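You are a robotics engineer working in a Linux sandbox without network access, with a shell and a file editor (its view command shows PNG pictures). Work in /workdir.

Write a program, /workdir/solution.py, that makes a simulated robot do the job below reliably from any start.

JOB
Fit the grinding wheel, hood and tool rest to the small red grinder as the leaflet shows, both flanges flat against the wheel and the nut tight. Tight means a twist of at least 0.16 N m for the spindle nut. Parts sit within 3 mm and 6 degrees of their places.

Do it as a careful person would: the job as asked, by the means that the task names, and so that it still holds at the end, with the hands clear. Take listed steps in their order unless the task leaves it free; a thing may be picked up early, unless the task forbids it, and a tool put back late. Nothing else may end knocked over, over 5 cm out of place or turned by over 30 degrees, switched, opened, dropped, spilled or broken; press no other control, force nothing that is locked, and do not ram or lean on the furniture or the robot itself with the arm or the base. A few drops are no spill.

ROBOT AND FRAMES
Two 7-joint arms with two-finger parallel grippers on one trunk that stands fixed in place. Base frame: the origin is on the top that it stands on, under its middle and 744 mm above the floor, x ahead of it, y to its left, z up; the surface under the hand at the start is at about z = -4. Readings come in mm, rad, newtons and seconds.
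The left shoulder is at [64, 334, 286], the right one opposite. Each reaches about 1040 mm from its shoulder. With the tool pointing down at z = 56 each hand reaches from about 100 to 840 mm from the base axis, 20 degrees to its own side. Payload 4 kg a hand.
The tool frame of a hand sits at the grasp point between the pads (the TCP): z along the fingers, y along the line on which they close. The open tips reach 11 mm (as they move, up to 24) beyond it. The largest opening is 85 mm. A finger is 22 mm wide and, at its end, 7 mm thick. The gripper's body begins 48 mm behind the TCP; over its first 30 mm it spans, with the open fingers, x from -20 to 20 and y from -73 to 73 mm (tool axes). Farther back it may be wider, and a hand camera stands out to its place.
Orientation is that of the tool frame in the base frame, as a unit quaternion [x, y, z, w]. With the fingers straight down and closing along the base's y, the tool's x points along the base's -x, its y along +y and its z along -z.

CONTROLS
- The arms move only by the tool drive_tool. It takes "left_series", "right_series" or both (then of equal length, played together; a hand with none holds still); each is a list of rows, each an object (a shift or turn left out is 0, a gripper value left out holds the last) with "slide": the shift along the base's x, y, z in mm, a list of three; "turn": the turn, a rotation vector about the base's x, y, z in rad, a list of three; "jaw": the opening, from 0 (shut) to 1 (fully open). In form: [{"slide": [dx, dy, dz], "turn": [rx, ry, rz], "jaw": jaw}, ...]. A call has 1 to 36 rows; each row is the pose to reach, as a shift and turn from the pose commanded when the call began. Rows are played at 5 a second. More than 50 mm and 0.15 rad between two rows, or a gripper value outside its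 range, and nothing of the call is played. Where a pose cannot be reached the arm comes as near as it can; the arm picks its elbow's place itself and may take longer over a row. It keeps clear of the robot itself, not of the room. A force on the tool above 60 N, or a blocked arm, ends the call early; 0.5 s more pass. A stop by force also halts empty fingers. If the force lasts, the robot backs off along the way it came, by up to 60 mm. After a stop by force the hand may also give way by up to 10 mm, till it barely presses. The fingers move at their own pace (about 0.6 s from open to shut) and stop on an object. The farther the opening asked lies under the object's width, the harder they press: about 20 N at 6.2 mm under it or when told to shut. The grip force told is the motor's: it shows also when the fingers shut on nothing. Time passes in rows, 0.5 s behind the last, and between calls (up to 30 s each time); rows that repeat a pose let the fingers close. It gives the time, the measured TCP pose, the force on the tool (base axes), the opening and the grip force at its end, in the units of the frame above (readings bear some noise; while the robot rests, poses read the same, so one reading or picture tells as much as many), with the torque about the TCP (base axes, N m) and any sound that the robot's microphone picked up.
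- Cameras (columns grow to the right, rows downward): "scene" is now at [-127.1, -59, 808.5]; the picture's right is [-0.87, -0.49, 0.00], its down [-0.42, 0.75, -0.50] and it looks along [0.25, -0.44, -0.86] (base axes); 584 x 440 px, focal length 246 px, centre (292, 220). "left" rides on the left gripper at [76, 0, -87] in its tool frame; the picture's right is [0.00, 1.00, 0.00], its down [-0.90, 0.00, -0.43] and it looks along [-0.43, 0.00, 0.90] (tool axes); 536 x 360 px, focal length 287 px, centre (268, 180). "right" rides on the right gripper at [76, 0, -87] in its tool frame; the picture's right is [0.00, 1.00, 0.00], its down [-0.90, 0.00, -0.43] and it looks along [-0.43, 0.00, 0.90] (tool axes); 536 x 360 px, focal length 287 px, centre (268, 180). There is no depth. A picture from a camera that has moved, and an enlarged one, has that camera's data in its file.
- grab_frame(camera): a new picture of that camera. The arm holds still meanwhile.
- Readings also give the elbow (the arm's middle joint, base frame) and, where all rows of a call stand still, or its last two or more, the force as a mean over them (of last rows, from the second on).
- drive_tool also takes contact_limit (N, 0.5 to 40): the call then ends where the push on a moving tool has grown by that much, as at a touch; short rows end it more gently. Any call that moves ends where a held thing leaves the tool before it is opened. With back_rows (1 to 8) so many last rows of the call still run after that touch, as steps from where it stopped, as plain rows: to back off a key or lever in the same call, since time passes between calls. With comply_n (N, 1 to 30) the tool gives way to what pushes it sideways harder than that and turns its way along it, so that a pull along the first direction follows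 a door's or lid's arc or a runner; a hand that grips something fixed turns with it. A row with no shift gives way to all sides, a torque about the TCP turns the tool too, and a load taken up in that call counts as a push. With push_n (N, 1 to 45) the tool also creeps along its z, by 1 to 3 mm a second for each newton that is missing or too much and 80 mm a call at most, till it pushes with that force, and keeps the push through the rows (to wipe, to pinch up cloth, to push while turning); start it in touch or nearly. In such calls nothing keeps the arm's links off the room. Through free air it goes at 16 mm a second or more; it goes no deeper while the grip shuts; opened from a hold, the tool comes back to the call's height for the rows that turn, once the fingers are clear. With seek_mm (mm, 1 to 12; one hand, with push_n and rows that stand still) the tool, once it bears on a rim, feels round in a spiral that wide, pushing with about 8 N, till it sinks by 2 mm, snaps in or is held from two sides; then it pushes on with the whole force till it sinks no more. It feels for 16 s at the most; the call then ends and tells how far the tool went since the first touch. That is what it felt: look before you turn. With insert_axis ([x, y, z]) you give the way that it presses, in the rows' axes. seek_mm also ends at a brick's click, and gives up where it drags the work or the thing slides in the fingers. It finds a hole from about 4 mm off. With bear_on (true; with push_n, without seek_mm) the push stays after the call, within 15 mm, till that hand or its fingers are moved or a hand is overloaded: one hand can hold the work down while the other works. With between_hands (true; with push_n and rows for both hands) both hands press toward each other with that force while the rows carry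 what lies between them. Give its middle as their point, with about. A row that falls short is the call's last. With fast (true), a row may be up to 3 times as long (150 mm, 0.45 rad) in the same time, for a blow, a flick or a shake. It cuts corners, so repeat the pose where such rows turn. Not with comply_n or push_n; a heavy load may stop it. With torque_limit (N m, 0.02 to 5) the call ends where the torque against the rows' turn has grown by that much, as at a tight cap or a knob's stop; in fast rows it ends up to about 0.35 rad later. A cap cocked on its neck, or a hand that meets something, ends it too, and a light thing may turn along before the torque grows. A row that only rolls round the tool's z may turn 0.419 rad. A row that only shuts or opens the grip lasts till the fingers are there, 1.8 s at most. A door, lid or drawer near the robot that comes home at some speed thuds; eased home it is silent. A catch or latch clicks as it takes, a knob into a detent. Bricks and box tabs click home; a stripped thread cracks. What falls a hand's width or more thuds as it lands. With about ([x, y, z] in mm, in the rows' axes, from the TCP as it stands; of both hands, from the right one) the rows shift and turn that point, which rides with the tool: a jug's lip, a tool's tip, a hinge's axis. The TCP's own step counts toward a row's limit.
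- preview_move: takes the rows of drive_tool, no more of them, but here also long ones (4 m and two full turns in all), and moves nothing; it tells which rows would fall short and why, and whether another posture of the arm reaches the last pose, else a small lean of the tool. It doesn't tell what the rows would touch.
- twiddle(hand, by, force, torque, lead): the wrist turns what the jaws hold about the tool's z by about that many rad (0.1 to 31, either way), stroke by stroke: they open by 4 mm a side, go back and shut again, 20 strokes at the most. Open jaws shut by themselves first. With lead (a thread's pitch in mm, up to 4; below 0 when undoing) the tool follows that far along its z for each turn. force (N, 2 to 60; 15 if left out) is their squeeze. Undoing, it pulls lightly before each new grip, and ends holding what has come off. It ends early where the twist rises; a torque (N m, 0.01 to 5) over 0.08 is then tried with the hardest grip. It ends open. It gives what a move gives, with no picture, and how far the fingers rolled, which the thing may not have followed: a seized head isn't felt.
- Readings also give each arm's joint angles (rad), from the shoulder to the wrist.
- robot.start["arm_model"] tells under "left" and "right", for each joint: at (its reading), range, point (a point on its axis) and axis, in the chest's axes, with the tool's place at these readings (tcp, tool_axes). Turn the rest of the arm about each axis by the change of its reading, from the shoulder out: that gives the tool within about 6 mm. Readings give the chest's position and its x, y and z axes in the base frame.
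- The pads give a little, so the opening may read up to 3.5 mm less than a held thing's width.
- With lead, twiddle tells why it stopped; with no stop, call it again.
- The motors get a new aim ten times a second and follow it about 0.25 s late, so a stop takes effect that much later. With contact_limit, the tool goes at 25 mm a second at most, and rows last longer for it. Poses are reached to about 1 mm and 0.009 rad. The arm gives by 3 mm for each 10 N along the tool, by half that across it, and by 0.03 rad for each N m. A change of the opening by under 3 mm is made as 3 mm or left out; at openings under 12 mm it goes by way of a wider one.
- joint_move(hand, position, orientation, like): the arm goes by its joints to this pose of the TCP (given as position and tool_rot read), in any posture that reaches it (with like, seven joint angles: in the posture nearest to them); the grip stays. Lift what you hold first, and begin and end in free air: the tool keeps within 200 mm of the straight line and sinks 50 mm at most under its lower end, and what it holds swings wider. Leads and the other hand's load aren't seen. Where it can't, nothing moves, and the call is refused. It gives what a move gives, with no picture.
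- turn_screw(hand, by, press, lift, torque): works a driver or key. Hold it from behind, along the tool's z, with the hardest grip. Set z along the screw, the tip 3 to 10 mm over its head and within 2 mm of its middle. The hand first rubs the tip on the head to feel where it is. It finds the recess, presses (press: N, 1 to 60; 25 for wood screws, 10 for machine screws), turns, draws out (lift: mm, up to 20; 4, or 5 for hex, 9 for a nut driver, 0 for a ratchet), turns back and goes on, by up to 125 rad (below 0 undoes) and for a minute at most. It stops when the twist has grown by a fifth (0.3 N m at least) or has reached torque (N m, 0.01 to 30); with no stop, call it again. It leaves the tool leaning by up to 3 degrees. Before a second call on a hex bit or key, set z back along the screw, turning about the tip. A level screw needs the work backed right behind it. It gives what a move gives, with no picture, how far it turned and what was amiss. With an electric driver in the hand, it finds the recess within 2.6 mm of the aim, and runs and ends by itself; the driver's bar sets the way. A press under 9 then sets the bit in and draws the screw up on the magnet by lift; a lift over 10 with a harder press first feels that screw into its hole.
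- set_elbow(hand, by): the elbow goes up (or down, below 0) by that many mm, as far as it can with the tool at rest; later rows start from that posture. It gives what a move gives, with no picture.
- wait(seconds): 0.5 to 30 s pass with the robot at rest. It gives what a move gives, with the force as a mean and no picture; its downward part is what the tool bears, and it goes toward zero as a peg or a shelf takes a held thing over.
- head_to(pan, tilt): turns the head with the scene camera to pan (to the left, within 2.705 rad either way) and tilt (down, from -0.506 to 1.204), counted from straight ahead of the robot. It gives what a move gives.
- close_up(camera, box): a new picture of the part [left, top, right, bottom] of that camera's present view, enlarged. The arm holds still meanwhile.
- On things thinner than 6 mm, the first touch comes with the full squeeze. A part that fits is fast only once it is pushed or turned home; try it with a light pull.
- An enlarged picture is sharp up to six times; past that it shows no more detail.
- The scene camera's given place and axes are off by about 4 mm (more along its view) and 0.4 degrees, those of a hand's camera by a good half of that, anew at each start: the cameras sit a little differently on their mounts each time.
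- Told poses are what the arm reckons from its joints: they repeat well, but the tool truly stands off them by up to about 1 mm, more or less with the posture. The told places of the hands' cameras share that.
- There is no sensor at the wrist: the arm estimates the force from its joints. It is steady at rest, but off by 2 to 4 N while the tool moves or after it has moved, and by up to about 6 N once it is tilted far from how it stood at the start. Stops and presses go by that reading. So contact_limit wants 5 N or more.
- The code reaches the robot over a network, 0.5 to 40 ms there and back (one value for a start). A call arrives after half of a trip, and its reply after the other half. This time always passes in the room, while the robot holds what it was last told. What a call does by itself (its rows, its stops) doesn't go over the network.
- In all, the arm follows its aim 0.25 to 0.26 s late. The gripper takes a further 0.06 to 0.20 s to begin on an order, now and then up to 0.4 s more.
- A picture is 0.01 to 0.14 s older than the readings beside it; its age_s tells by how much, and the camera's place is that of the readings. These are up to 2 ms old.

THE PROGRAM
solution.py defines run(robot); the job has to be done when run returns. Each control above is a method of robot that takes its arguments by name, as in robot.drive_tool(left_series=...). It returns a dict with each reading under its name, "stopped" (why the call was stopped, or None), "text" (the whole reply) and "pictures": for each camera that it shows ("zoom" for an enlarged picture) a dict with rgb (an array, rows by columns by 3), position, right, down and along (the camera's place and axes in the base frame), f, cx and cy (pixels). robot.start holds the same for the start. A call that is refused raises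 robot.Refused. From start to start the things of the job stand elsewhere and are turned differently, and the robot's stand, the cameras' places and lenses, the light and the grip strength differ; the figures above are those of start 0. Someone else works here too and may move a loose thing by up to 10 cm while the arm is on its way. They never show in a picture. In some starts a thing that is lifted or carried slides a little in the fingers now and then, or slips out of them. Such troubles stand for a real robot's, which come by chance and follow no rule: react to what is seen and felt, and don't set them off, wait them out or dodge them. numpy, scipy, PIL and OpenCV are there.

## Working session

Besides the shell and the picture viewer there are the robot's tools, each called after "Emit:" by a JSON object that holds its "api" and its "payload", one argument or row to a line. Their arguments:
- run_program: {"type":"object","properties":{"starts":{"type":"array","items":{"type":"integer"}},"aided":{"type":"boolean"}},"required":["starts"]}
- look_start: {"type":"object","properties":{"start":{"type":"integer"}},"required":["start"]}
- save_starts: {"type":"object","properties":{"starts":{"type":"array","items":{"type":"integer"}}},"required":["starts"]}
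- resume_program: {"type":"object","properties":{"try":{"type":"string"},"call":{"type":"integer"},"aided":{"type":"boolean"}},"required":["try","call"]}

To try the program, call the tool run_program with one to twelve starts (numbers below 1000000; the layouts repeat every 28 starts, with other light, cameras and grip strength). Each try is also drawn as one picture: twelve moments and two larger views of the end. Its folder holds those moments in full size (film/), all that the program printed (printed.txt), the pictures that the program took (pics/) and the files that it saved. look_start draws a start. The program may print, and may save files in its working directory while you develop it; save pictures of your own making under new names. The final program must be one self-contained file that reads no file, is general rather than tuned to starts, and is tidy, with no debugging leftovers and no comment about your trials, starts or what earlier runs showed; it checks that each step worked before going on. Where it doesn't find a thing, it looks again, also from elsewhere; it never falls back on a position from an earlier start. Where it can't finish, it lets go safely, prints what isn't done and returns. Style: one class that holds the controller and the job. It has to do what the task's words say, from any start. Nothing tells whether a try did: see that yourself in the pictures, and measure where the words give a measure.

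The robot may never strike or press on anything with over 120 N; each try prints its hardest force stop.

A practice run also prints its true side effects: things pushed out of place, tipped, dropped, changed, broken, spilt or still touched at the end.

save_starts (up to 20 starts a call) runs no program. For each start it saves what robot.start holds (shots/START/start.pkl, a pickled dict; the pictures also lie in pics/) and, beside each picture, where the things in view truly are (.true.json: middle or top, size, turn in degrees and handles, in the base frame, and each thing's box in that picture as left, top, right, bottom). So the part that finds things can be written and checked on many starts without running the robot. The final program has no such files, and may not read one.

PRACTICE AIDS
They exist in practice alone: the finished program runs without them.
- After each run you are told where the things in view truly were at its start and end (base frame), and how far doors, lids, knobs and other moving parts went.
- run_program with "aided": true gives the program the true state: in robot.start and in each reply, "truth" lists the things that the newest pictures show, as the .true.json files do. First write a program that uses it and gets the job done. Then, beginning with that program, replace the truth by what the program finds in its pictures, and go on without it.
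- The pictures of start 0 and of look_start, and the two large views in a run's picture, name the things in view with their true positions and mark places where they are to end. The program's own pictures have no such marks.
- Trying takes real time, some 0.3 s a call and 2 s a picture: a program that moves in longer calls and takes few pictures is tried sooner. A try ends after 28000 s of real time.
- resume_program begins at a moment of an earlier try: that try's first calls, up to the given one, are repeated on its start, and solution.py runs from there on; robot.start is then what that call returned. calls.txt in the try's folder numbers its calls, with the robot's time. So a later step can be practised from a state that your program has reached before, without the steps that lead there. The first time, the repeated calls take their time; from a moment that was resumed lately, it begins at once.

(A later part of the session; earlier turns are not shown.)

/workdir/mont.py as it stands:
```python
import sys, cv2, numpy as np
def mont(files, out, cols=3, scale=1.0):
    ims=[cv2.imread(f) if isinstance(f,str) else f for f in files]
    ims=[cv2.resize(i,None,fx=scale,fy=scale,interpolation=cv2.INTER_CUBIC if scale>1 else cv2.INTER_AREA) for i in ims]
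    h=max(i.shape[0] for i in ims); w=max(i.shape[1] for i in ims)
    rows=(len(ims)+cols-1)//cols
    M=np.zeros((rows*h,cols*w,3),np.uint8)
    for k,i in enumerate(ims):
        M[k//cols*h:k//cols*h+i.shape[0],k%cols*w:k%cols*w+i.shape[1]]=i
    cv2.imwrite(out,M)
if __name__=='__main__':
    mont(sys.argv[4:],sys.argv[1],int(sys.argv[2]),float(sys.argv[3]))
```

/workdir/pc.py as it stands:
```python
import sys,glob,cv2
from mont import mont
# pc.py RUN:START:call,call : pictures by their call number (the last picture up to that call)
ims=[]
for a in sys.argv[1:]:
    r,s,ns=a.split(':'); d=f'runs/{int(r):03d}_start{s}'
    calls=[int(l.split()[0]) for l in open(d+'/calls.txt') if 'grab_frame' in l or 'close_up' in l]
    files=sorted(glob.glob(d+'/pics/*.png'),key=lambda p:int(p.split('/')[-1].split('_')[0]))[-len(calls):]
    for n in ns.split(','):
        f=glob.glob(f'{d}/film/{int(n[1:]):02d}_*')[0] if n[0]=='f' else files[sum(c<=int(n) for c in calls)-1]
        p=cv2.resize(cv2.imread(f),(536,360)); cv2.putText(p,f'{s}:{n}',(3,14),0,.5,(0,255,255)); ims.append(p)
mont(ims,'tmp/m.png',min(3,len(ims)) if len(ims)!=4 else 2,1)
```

View /workdir/runs/072_start246/film.png

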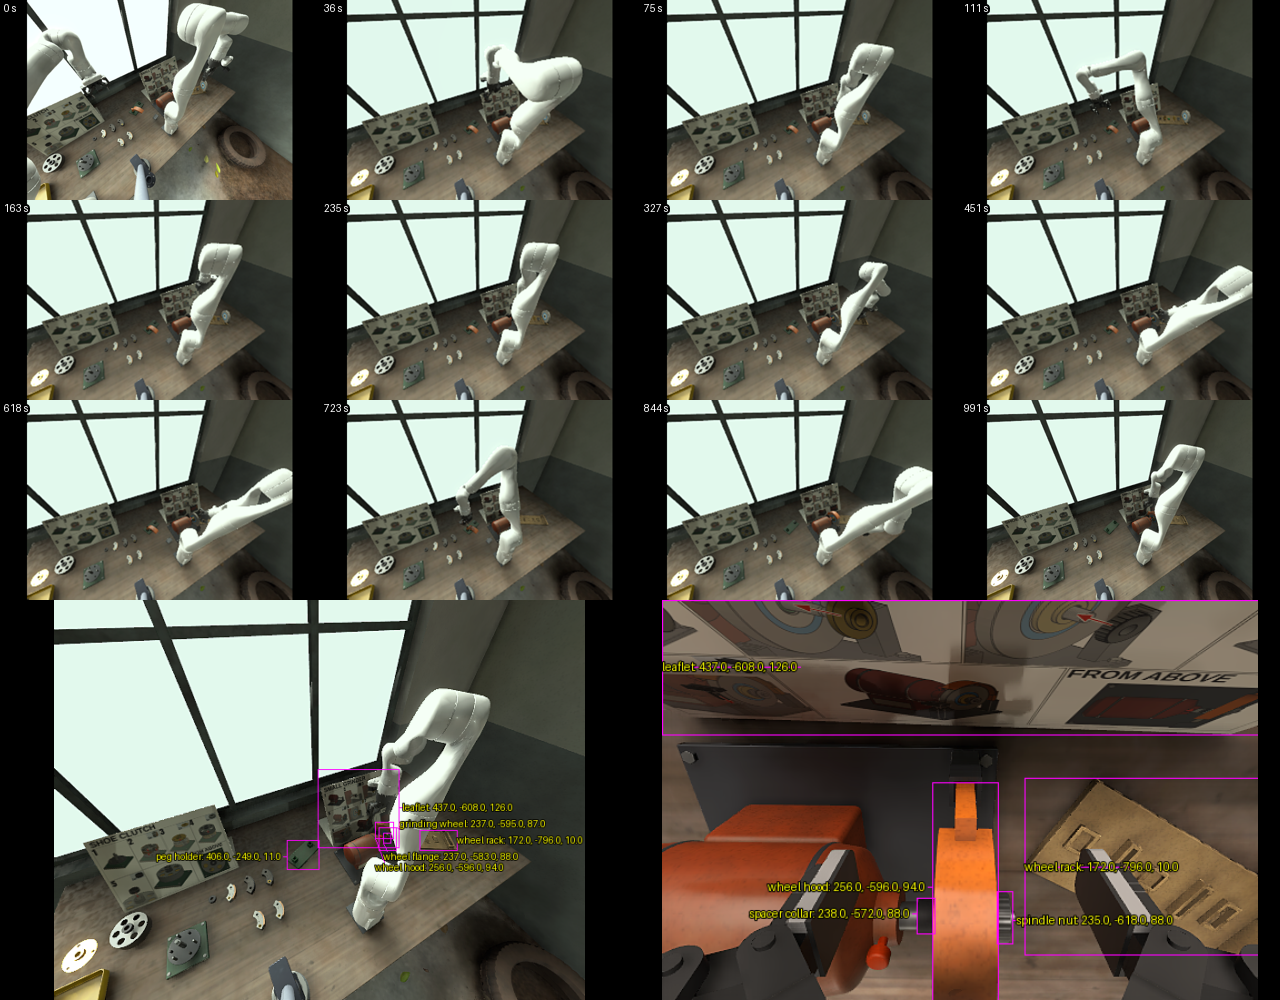

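```bash
cd /workdir && ls runs/072_start246/pics | tail -20; python pc.py 72:246:650,651,659,640
```

```text
663_zoom.json
663_zoom.png
668_right.json
668_right.png
669_zoom.json
669_zoom.png
681_zoom.json
681_zoom.png
686_right.json
686_right.png
691_zoom.json
691_zoom.png
693_zoom.json
693_zoom.png
702_right.json
702_right.png
703_zoom.json
703_zoom.png
711_zoom.json
711_zoom.png
```

```bash
cd /workdir && ls runs/072_start246/pics | grep png | tail -22 | tr '\n' ' '; python pc.py 72:246:668,686,691,702,703,711
```

```text
620_zoom.png 621_zoom.png 622_zoom.png 627_right.png 628_zoom.png 633_zoom.png 635_zoom.png 646_right.png 647_zoom.png 654_right.png 655_zoom.png 662_right.png 663_zoom.png 668_right.png 669_zoom.png 681_zoom.png 686_right.png 691_zoom.png 693_zoom.png 702_right.png 703_zoom.png 711_zoom.png 
```

View /workdir/tmp/m.png

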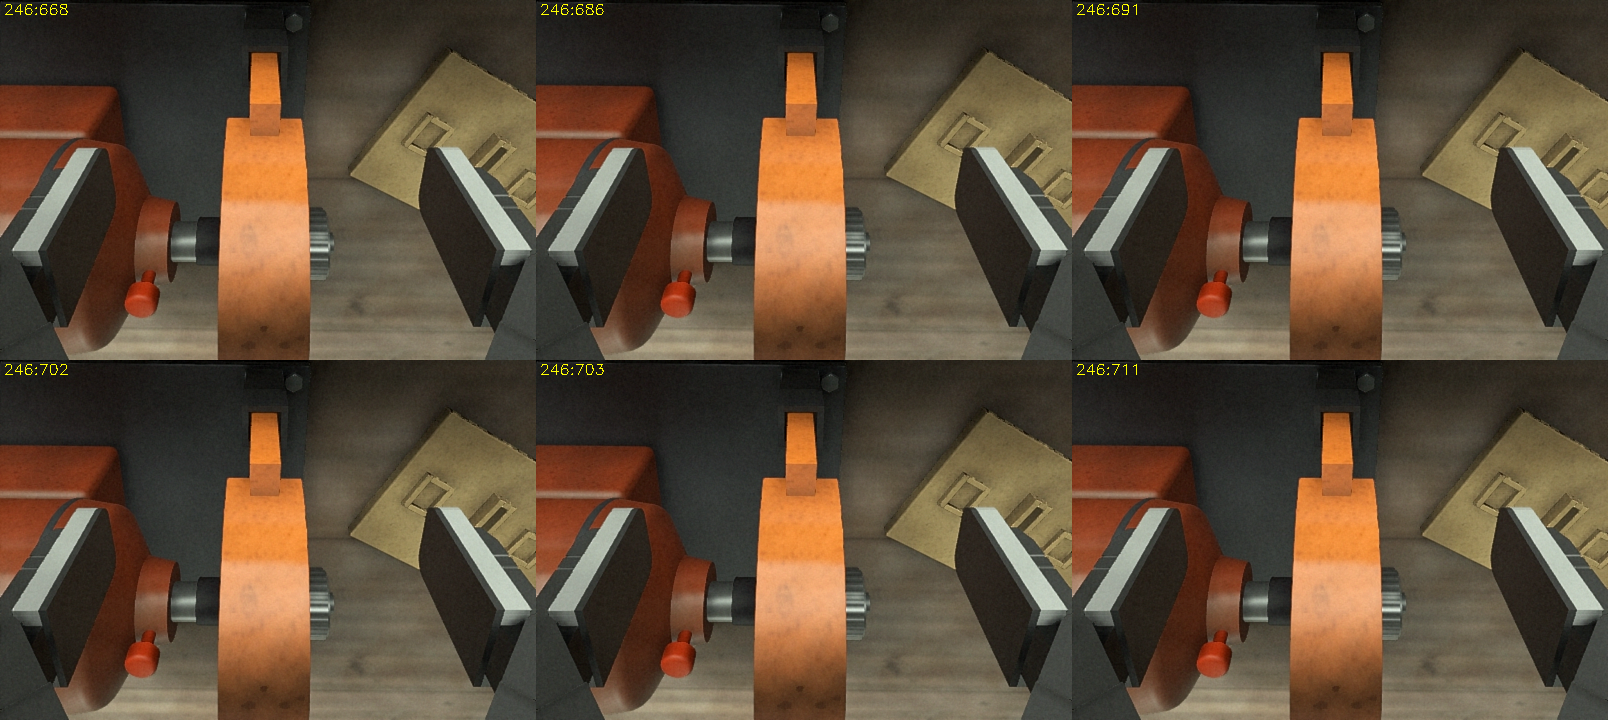

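```bash
cd /workdir && sed -n 615,660p runs/072_start246/calls.txt | tr '\n' ';'; echo; grep -n "def run" -A75 src/g_job.py | head -150; ls src
```

```text
615 930.3 s drive_tool;616 931.6 s drive_tool;617 931.6 s grab_frame;618 931.7 s close_up;619 933.7 s drive_tool;620 937.0 s drive_tool;621 938.2 s drive_tool;622 947.8 s drive_tool;623 949.0 s drive_tool;624 949.9 s drive_tool;625 950.6 s drive_tool;626 951.5 s drive_tool;627 953.0 s drive_tool;628 954.1 s drive_tool;629 954.2 s close_up;630 955.2 s drive_tool;631 956.3 s set_elbow;632 963.2 s drive_tool;633 963.9 s drive_tool;634 964.0 s grab_frame;635 965.1 s drive_tool;636 965.9 s set_elbow;637 967.0 s drive_tool;638 967.7 s drive_tool;639 967.7 s close_up;640 969.4 s drive_tool;641 969.5 s close_up;642 970.3 s drive_tool;643 972.6 s drive_tool;644 973.9 s drive_tool;645 975.2 s drive_tool;646 976.6 s drive_tool;647 977.4 s set_elbow;648 978.1 s drive_tool;649 979.1 s drive_tool;650 979.1 s grab_frame;651 979.1 s close_up;652 981.4 s drive_tool;653 985.3 s drive_tool;654 986.4 s drive_tool;655 987.1 s drive_tool;656 988.1 s drive_tool;657 989.6 s drive_tool;658 990.9 s drive_tool;659 990.9 s close_up;
978:def run(robot):
979-    Fitter(robot).work()
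a_geom.py
b_shape.py
c_kit.py
d_vision.py
e_arm.py
f_grasp.py
g_job.py
```

```bash
cd /workdir && python - <<'E'
from PIL import Image, ImageDraw
ns=['668_right','669_zoom','681_zoom','686_right','691_zoom','693_zoom','702_right','703_zoom','711_zoom']
W,H=536,360
m=Image.new('RGB',(W*3,H*3))
for i,n in enumerate(ns):
    im=Image.open(f'runs/072_start246/pics/{n}.png').convert('RGB'); im.thumbnail((W,H))
    ImageDraw.Draw(im).text((3,3),n,fill='yellow')
    m.paste(im,(i%3*W,i//3*H))
m.save('tmp/m2.png')
E
```

```text
(no output)
```

View /workdir/tmp/m2.png

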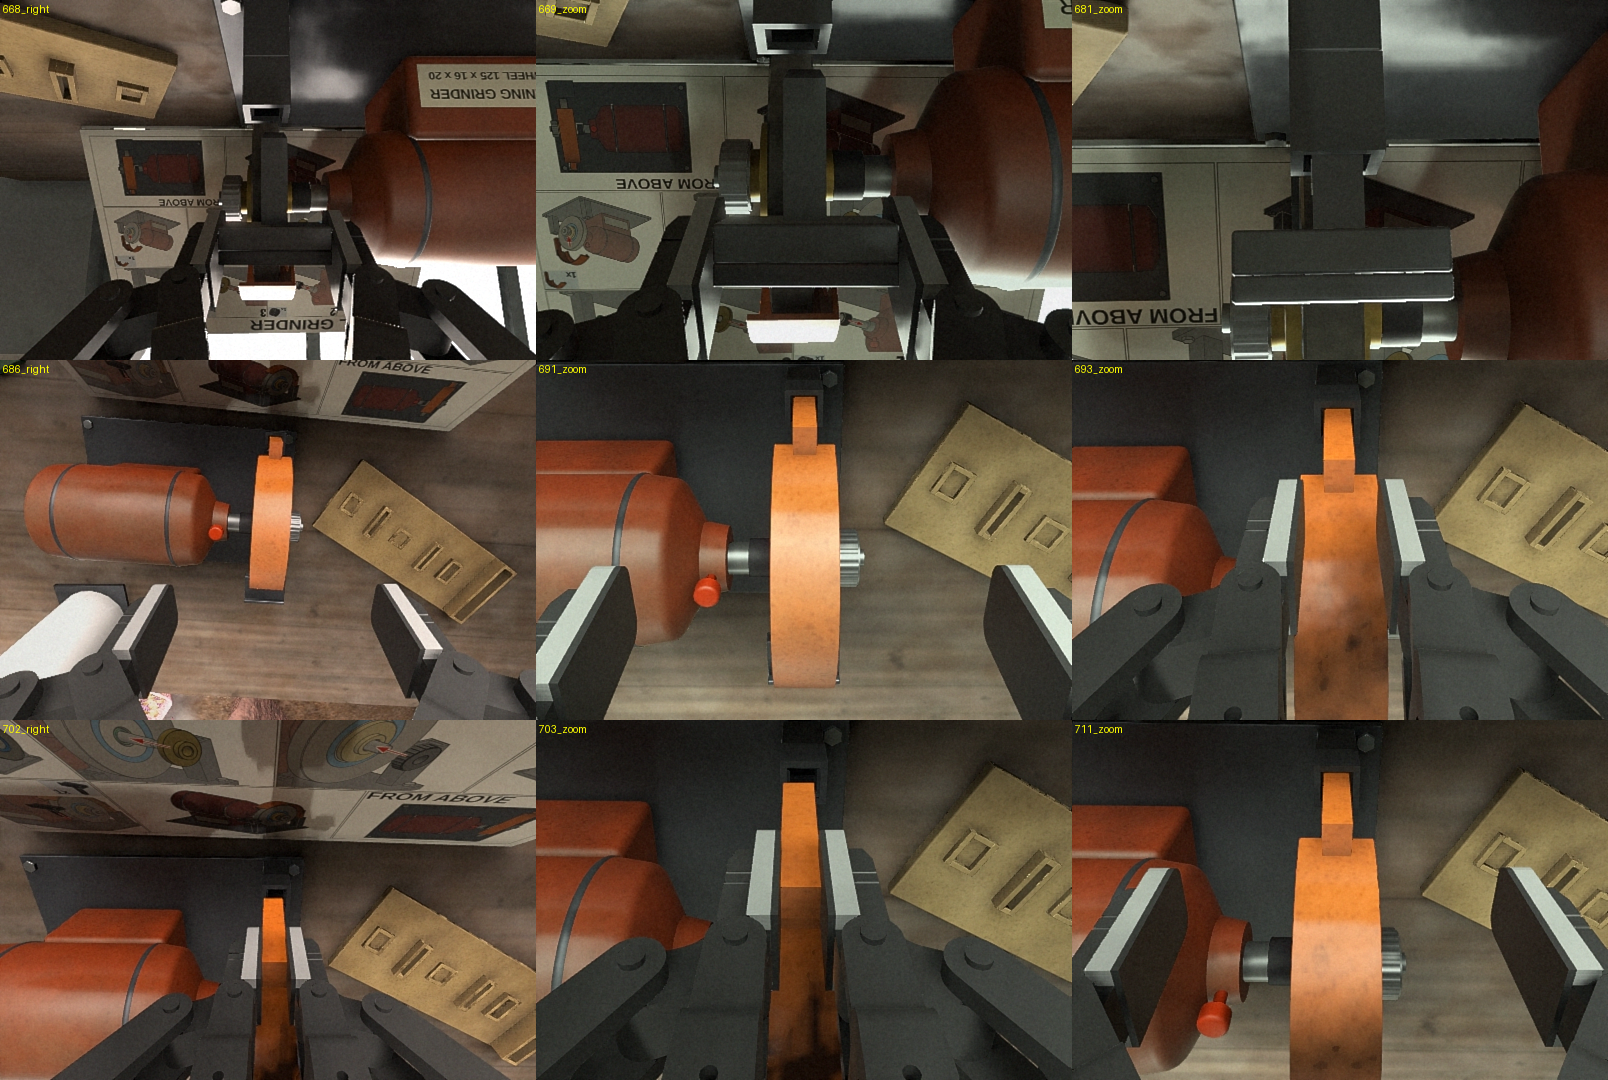

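```bash
cd /workdir && sed -n 690,980p src/g_job.py
```

```text
        """Takes a part off the spindle again, and leaves it on the bench."""
        ways, starts = grasps(name, self.size), likenesses(name, self.things[name][1])
        costs = self.ease(name, starts, ways, after=APPROACH) + [way.cost for way in ways]
        start, way = divmod(self.choose(costs.reshape(len(HANDS), -1)), len(ways))
        self.take(name, Plan(self.hand, ways[way], starts[start], None, False))
        self.free_hand()

    # ------------------------------------------------------------ fitting a part

    def measure_held(self):
        """Measures, in the same pictures, how the part has slid or swung in the fingers and where the grinder is."""
        name, tool = self.held.name, self.tool()
        model, guess = PARTS[name].model, tool @ self.held.pose
        wide = self.picture()
        views = [wide, self.enlarge(wide, carry(guess, model["edge"][:, :3]), 20)]
        pads = tool @ shift(z=tip_reach(self.held.width) - 7) @ turn(np.arctan2(-tool[2, 0], -tool[2, 2]) * Y)

        def slipped(slip, swing=0, cant=0, give=1, flip=ALONE):
            spread = (0.04 + abs(swing), 0.3, 0.03 + 2 * give, 0.007 + abs(cant), 0.0005 + 0.05 * give, 0.003, 0.005)
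            start, local = pads @ shift(z=slip) @ turn(swing * Y + cant * X), inverse(pads) @ guess @ flip
            confirmed, moved = refine(views[1:], [(model, local)], start, spread, FINE, pads[:3, :3])
            placed = rigid(moved) @ local
            doubt = (0.15 + max(0.003 * slip, -0.02 * slip) + 0.1 * (abs(swing) + (flip is ABOUT_FACE))
                     + (not in_grip(model, inverse(tool) @ placed, self.held.width)))
            return confirmed + resemblance(views[1], model, placed) - give * doubt, placed

        swings = [0] if name in STACK else (0, -0.12, 0.12)
        best = best_of([slipped(0, give=0), slipped(0, flip=ABOUT_FACE)]
                       + [slipped(slip, swing) for slip in range(-8, 28, 4) for swing in swings])
        if best[0] < 1.2:
            turns = [(swing, 0) for swing in np.linspace(-1.5, 1.5, 16)] + [(0, cant) for cant in swings[1:]]
            best = best_of([best] + [slipped(slip, *angles) for slip in (0, 6, 12) for angles in turns])
        confirmed, pose = best
        if confirmed < 0.6:
            raise Trouble(f"the {name} does not show in the fingers")
        self.held = self.held._replace(pose=inverse(tool) @ pose)
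        if np.linalg.norm(difference(guess, pose)[1]) > 0.3:
            raise Trouble(f"the {name} is the wrong way round in the fingers")
        for view in views:
            view["screens"].append((model, pose))
        self.remeasure_grinder(views)

    def remeasure_grinder(self, views):
        confirmed, pose = refine(views, [(GRINDER, ALONE)], self.things["grinder"][1],
                                 (0.5, 0.5, 0, 0, 0, 0.001, 0), FINE)
        if confirmed > 0.3:
            self.things["grinder"] = (GRINDER, pose)

    def short_of(self, home, way):
        """How far the tool stands from a pose, along the way back from it."""
        return difference(home, self.tool())[0] @ way

    def push_home(self, home, way, margin, guided=np.inf):
        """Pushes the held part on, and lets the hand feel round where it catches within the guided stretch.
        Tells whether it got within margin of home."""
        for _ in range(5):
            self.slide((margin - 3 - self.short_of(home, way)) * way, step=2, contact_limit=9)
            self.move(nudged(self.tool(), -5 * way), step=2)
            if self.short_of(home, way) > margin and self.lag()[0] @ way > 2.2:
                if self.short_of(home, way) > guided:
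                    break
                self.play([self.tool()] * 5, push_n=10, seek_mm=5, insert_axis=(-way).tolist())
            if self.short_of(home, way) < margin:
                return self.short_of(home, way) > -8
        return False

    def ease_on_wheel(self, home, way):
        """The wheel would tip in the fingers under a push, so it is tried lightly on the bush, place by place."""
        meeting = PARTS["wheel"].width * self.size
        for across, up, _ in (0 * Z, *circle(0, 1.6)[1::3], *circle(0, 3)[::2]):
            end = nudged(home, across * np.cross(way, Z) + up * Z)
            self.move(nudged(end, (meeting + 3) * way), step=3)
            self.move(nudged(end, (meeting - 6) * way), step=2)
            if self.lag()[0] @ way < 2.4:
                self.move(nudged(self.tool(), -(self.short_of(home, way) + 1) * way), step=2)
                if self.short_of(home, way) < 4.5:
                    return True
        return False

    def start_thread(self, way):
        """Turns the nut onto the thread, and tells by a light pull whether it has taken."""
        self.slide(-3.5 * way, step=2)
        self.play([self.round_spindle(-0.12 * k) @ self.aim[self.hand] for k in range(1, 6)])
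        self.move(nudged(self.tool(), 5 * way), step=2)
        return self.lag()[0] @ way < -2.5

    def insert(self, name, goal):
        """Brings the held part to its seat."""
        rolled = inverse(self.way_in(name)[0]) @ goal
        self.travel(self.stages(name) @ goal @ inverse(rigid(self.held.pose)))
        for aside in (0, 0, 0) if name in STACK else (0, *circle(0, 3.5)[1::3], *circle(0, 7)[::2]):
            self.measure_held()
            seat, way, gate = self.way_in(name)
            home = nudged(seat, aside) @ rolled @ inverse(rigid(self.held.pose))
            clear = gate + (4 if name in STACK else 11)
            self.move(nudged(home, clear * way), GENTLE)
            if name == "wheel":
                done = self.ease_on_wheel(home, way)
            elif name == "nut":
                self.push_home(home, way, gate - 4.5)
                done = -8 < self.short_of(home, way) < gate and self.start_thread(way)
            else:
                done = self.push_home(home, way, 3, np.inf if name in STACK else gate / 2)
            if done:
                return
            self.slide((clear + 6 - self.short_of(home, way)) * way, step=4)
        self.blocked.append(home)
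        raise Trouble(f"the {name} does not go to its seat")

    def off_seat(self, name):
        """How far, in mm and rad, a part stood from its seat when it was last seen."""
        seat, middle = self.way_in(name)[0], shift(*self.size * PARTS[name].model["middle"])
        offsets = np.linalg.norm([difference(seat @ middle, pose @ middle)
                                  for pose in likenesses(name, self.things[name][1])], axis=2)
        return offsets[offsets[:, 1].argmin()]

    def seated(self, name):
        """A ring may stand out as long as the outer flange is still to push it home; the hood has play."""
        distance, angle = self.off_seat(name)
        return distance < (11 if name in STACK[:-2] else 6 if name == "hood" else 4.5) and angle < 0.105

    def inspect(self, name):
        """Looks at a part that should be on its seat, and tells how far off it is."""
        seat, way, _ = self.way_in(name)
        if name in STACK:
            guess = nudged(seat, difference(seat, self.things[name][1])[0] @ way * way)
            spread = (1, 0.2, 0.1, 0, 0.01, 0.01, 0)
        else:
            guess, spread = seat, (0.3, 0.5, 0.5, 0.01, 0.002, 0.01, 0) if name == "hood" else (1, 1, 0, 0, 0, 0.02, 0)
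        self.sight(name, guess, spread, seat[:3, :3])
        return self.off_seat(name)[0]

    def bush_outside(self):
        """The wheel can squeeze the bush out through its bore. Tells whether it shows in front of the wheel."""
        outside = self.things["grinder"][1] @ shift(x=SPINDLE_END - 12)
        if self.close_look("bush", self.blank_view(), [outside])[0] > 0.55:
            with contextlib.suppress(Hopeless):
                self.locate("bush", [outside[:3, 3]] * 2, [outside])
        return not self.seated("bush")

    # ------------------------------------------------------------ tightening the nut

    def reach_nut(self):
        """Puts the open fingers round the nut, and returns the poses of a stroke that turns it."""
        seat, width = self.way_in("nut")[0], PARTS["nut"].width * self.size
        options = [(shift(x=out) @ turn(lean * Y) @ side @ DOWN @ shift(z=over - tip_reach(width)),
                    np.linspace(middle + sweep / 2, middle - sweep / 2, int(sweep / 0.14) + 2),
                    out / 10 + 2 * lean ** 2 + 0.5 * (side is ABOUT_FACE) - sweep + middle ** 2 - over / 20)
                   for out, over in ((4, 8), (8, 8)) for lean in (0, 0.2, 0.4) for side in (ALONE, ABOUT_FACE)
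                   for sweep in (1.2, 0.8, 0.5) for middle in (0, -0.3, 0.3, -0.6, 0.6)]
        courses = [[seat @ turn(rolls[0] * X) @ tool @ APPROACH[1],
                    *(seat @ turn(roll * X) @ tool for roll in (rolls[0], rolls.mean(), rolls[-1]))]
                   for tool, rolls, _ in options]
        choice = self.choose(self.effort(courses, (width, width + PLAY), ["nut"]) + [cost for *_, cost in options])
        tool, rolls, _ = options[choice]
        self.travel(courses[choice], FULL_OPENING)
        self.remeasure_grinder([self.picture()])
        stroke = [self.way_in("nut")[0] @ turn(roll * X) @ tool for roll in rolls]
        self.move(stroke[0], GENTLE, opening=width + PLAY)
        return stroke

    def turn_nut(self, stroke, push):
        """Grips, turns, opens and goes back, till the strokes come to half a turn."""
        for _ in range(0, 22, len(stroke) - 1):
            self.jaw(0)
            self.play([nudged(pose, -push * self.way_in("nut")[1]) for pose in stroke[1:]])
            self.jaw(PARTS["nut"].width * self.size + PLAY)
            self.play(stroke[-2::-1])

    def thumb_nut(self, stroke, press):
        """Presses one pad of the open hand on the nut's rim, harder than a weak grip can, and draws it along.
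        Returns the twist that the nut bears, in N m."""
        radius = PARTS["nut"].radius * self.size
        aside, sink = FULL_OPENING / 2 - radius - 2, tip_reach(2 * radius) - tip_reach(FULL_OPENING) + 3
        options = [(pose @ shift(0, side * aside, sink), side * pose[:3, 1]) for pose in stroke[:6] for side in (-1, 1)]
        costs = self.effort([[pose] for pose, _ in options], [FULL_OPENING], ["nut"])[HANDS.index(self.hand)]
        pose, onto = options[np.argmin(costs + [abs(onto[2]) for _, onto in options])]
        along = np.cross(self.way_in("nut")[1], onto)
        pose = nudged(pose, -6 * along)
        self.jaw(FULL_OPENING)
        self.move(pose, GENTLE)
        idle = self.reading("contact_force")
        for depth in range(6, 40, 2):
            self.move(nudged(pose, depth * onto), step=3)
            if (idle - self.reading("contact_force")) @ onto > press:
                break
        self.slide(15 * along, step=2)
        drag = (idle - self.reading("contact_force")) @ along
        self.slide(-depth * onto, step=3)
        self.move(stroke[0], GENTLE)
        return drag * radius / 1000

    def tighten(self):
        """Turns the nut down till it is seen to go no farther, and bears more twist than is asked."""
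        stroke = self.reach_nut()
        way, least, stalls, presses, tight = self.way_in("nut")[1], np.inf, 0, [30, 34, 38, 40, 40], False
        while presses and not tight and stalls < 6:
            gap = self.inspect("nut")
            out = self.things["nut"][1][:3, 3] @ way
            stalls, least = (0, out) if out < least - 0.35 else (stalls + 1, least)
            tight = stalls and gap < 3 and self.thumb_nut(stroke, presses.pop(0)) > 1.4 * TIGHT
            if not tight:
                self.turn_nut(stroke[:5] if gap < 2 else stroke, 1 if gap < 6 else 3)
        if gap > 3:
            raise Trouble("the nut does not run down the thread")
        if not tight:
            print("the nut turns no farther, but its twist reads low")
        self.move(self.aim[self.hand] @ APPROACH[1], step=10)

    # ------------------------------------------------------------ the whole job

    def recover(self, name):
        """Empties the hand and looks for a part afresh, outward from where it last was."""
        self.free_hand()
        if self.held:
            raise Trouble(f"the {name} cannot be put down")
        if name in self.racked:
            with contextlib.suppress(Hopeless):
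                self.find("rack", [self.things["rack"][1][:3, 3]])
        last = self.forget(name)
        middle = carry(last, PARTS[name].model["middle"])
        try:
            self.locate(name, [middle, middle, *circle(middle, 170)[::4], *circle(middle, 360)[::2], middle], [last])
        finally:
            self.things.setdefault(name, (PARTS[name].model, last))

    def advance(self, name):
        """Takes a part one step toward its seat. Tells whether it is fitted then."""
        if name == "bush" and self.on_spindle(self.things["wheel"][1]):
            self.clear_away(name if self.on_spindle(self.things[name][1]) else "wheel")
            return False
        if not (self.on_spindle(self.things[name][1]) if name == "nut" else self.seated(name)):
            plan = self.plan(name)
            self.take(name, plan)
            if not plan.final:
                self.regrasps.append((name, plan.grasp.width))
                self.set_down(plan.goal)
                self.let_go()
                return False
            self.insert(name, plan.goal)
            self.let_go()
        if name == "nut":
            self.tighten()
        self.jaw(FULL_OPENING)
        self.inspect(name)
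        if not self.seated(name):
            raise Trouble(f"the {name} is off its seat")
        if name == "wheel" and self.bush_outside():
            print("the bush has come out of the wheel")
            self.fit_part("bush")
            return False
        self.note(name, self.way_in(name)[0] @ sized(self.size))
        return True

    def fit_part(self, name):
        amiss, troubles = False, set()
        for _ in range(24):
            try:
                if amiss:
                    self.recover(name)
                amiss = False
                if self.advance(name):
                    return
            except Hopeless:
                raise
            except MISHAPS as trouble:
                print(trouble)
                if str(trouble) in troubles:  # what goes wrong twice is tried from another side
                    self.blocked.append(self.aim[self.hand])
                troubles.add(str(trouble))
                amiss = True
        raise Hopeless(f"the {name} cannot be fitted")

    def work(self):
        left = list(PARTS)
        try:
            self.prepare()
            self.survey()
            while left:
                self.fit_part(left[0])
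                left.pop(0)
            self.look_at(carry(self.things["grinder"][1], WORKPLACE), 300)
            self.fit_part("hood")  # it sits loose, and may have been touched since
        except MISHAPS as trouble:
            print(f"{trouble}; not fitted: {', '.join(left) or 'nothing'}")
            self.free_hand()


def run(robot):
    Fitter(robot).work()
```

```bash
cd /workdir && cat replay.py; cat rc.py | head -60
```

```text
import sys,os,shutil
from rv import load,pickle,cv2,glob,np
d=os.path.abspath(sys.argv[1]); rec,files,S=load(d); st=pickle.load(open(d+'/rec.pkl','rb'))[0]
for c,p in st['pictures'].items(): p['rgb']=cv2.imread(f'{d}/pics/000_{c}.png')[:,:,::-1] if os.path.exists(f'{d}/pics/000_{c}.png') else np.zeros((440,584,3) if c=='scene' else (360,536,3),np.uint8)
class Robot:
    class Refused(Exception): pass
    start=st; n=0
    def __getattr__(s,name):
        def f(**k):
            c,kk,R=rec[s.n]
            if c!=name:
                if name=='joint_move': raise s.Refused()
                raise RuntimeError('diverged %d'%s.n)
            s.n+=1; R=dict(R)
            if R.get('pictures'): R['pictures']={a:dict(p,rgb=cv2.imread(files[s.n])[:,:,::-1]) for a,p in R['pictures'].items()}
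            return R
        return f
src=open('/workdir/solution.py').read(); w='/tmp/rp'+d[-8:]; os.makedirs(w,exist_ok=True); os.chdir(w); G={'__name__':'x'}; exec(src,G); r=Robot(); G['print']=lambda *a:0; G['run'](r); print(d[-11:],r.n,len(rec)); shutil.copy('cases.pkl',d)
import sys,pickle,numpy as np
np.set_printoptions(suppress=True,precision=1)
r,s,a,b=map(int,sys.argv[1:5]); st,rec=pickle.load(open(f'runs/{r:03d}_start{s}/rec.pkl','rb')); h='right'
for i,(c,k,R) in enumerate(rec,1):
    for hh in('left','right'):
        if hh+'_series' in k or k.get('hand')==hh: h=hh
    if a<=i<=b and h+'_position' in R and c not in('close_up','grab_frame'):
        rows=k.get(h+'_series',[]); ex=[l for l in R['text'].split('\n') if not l.startswith(('left','right','chest','head','time'))]
        print(i,c[:5],len(rows),rows[-1].get('jaw','') if rows else '','t%.1f'%R['time_s'],np.array(R[h+'_position']),'F',np.array(R[h+'_contact_force']),'w',R[h+'_gripper_width'],'g',R[h+'_finger_force'],ex or '')
```

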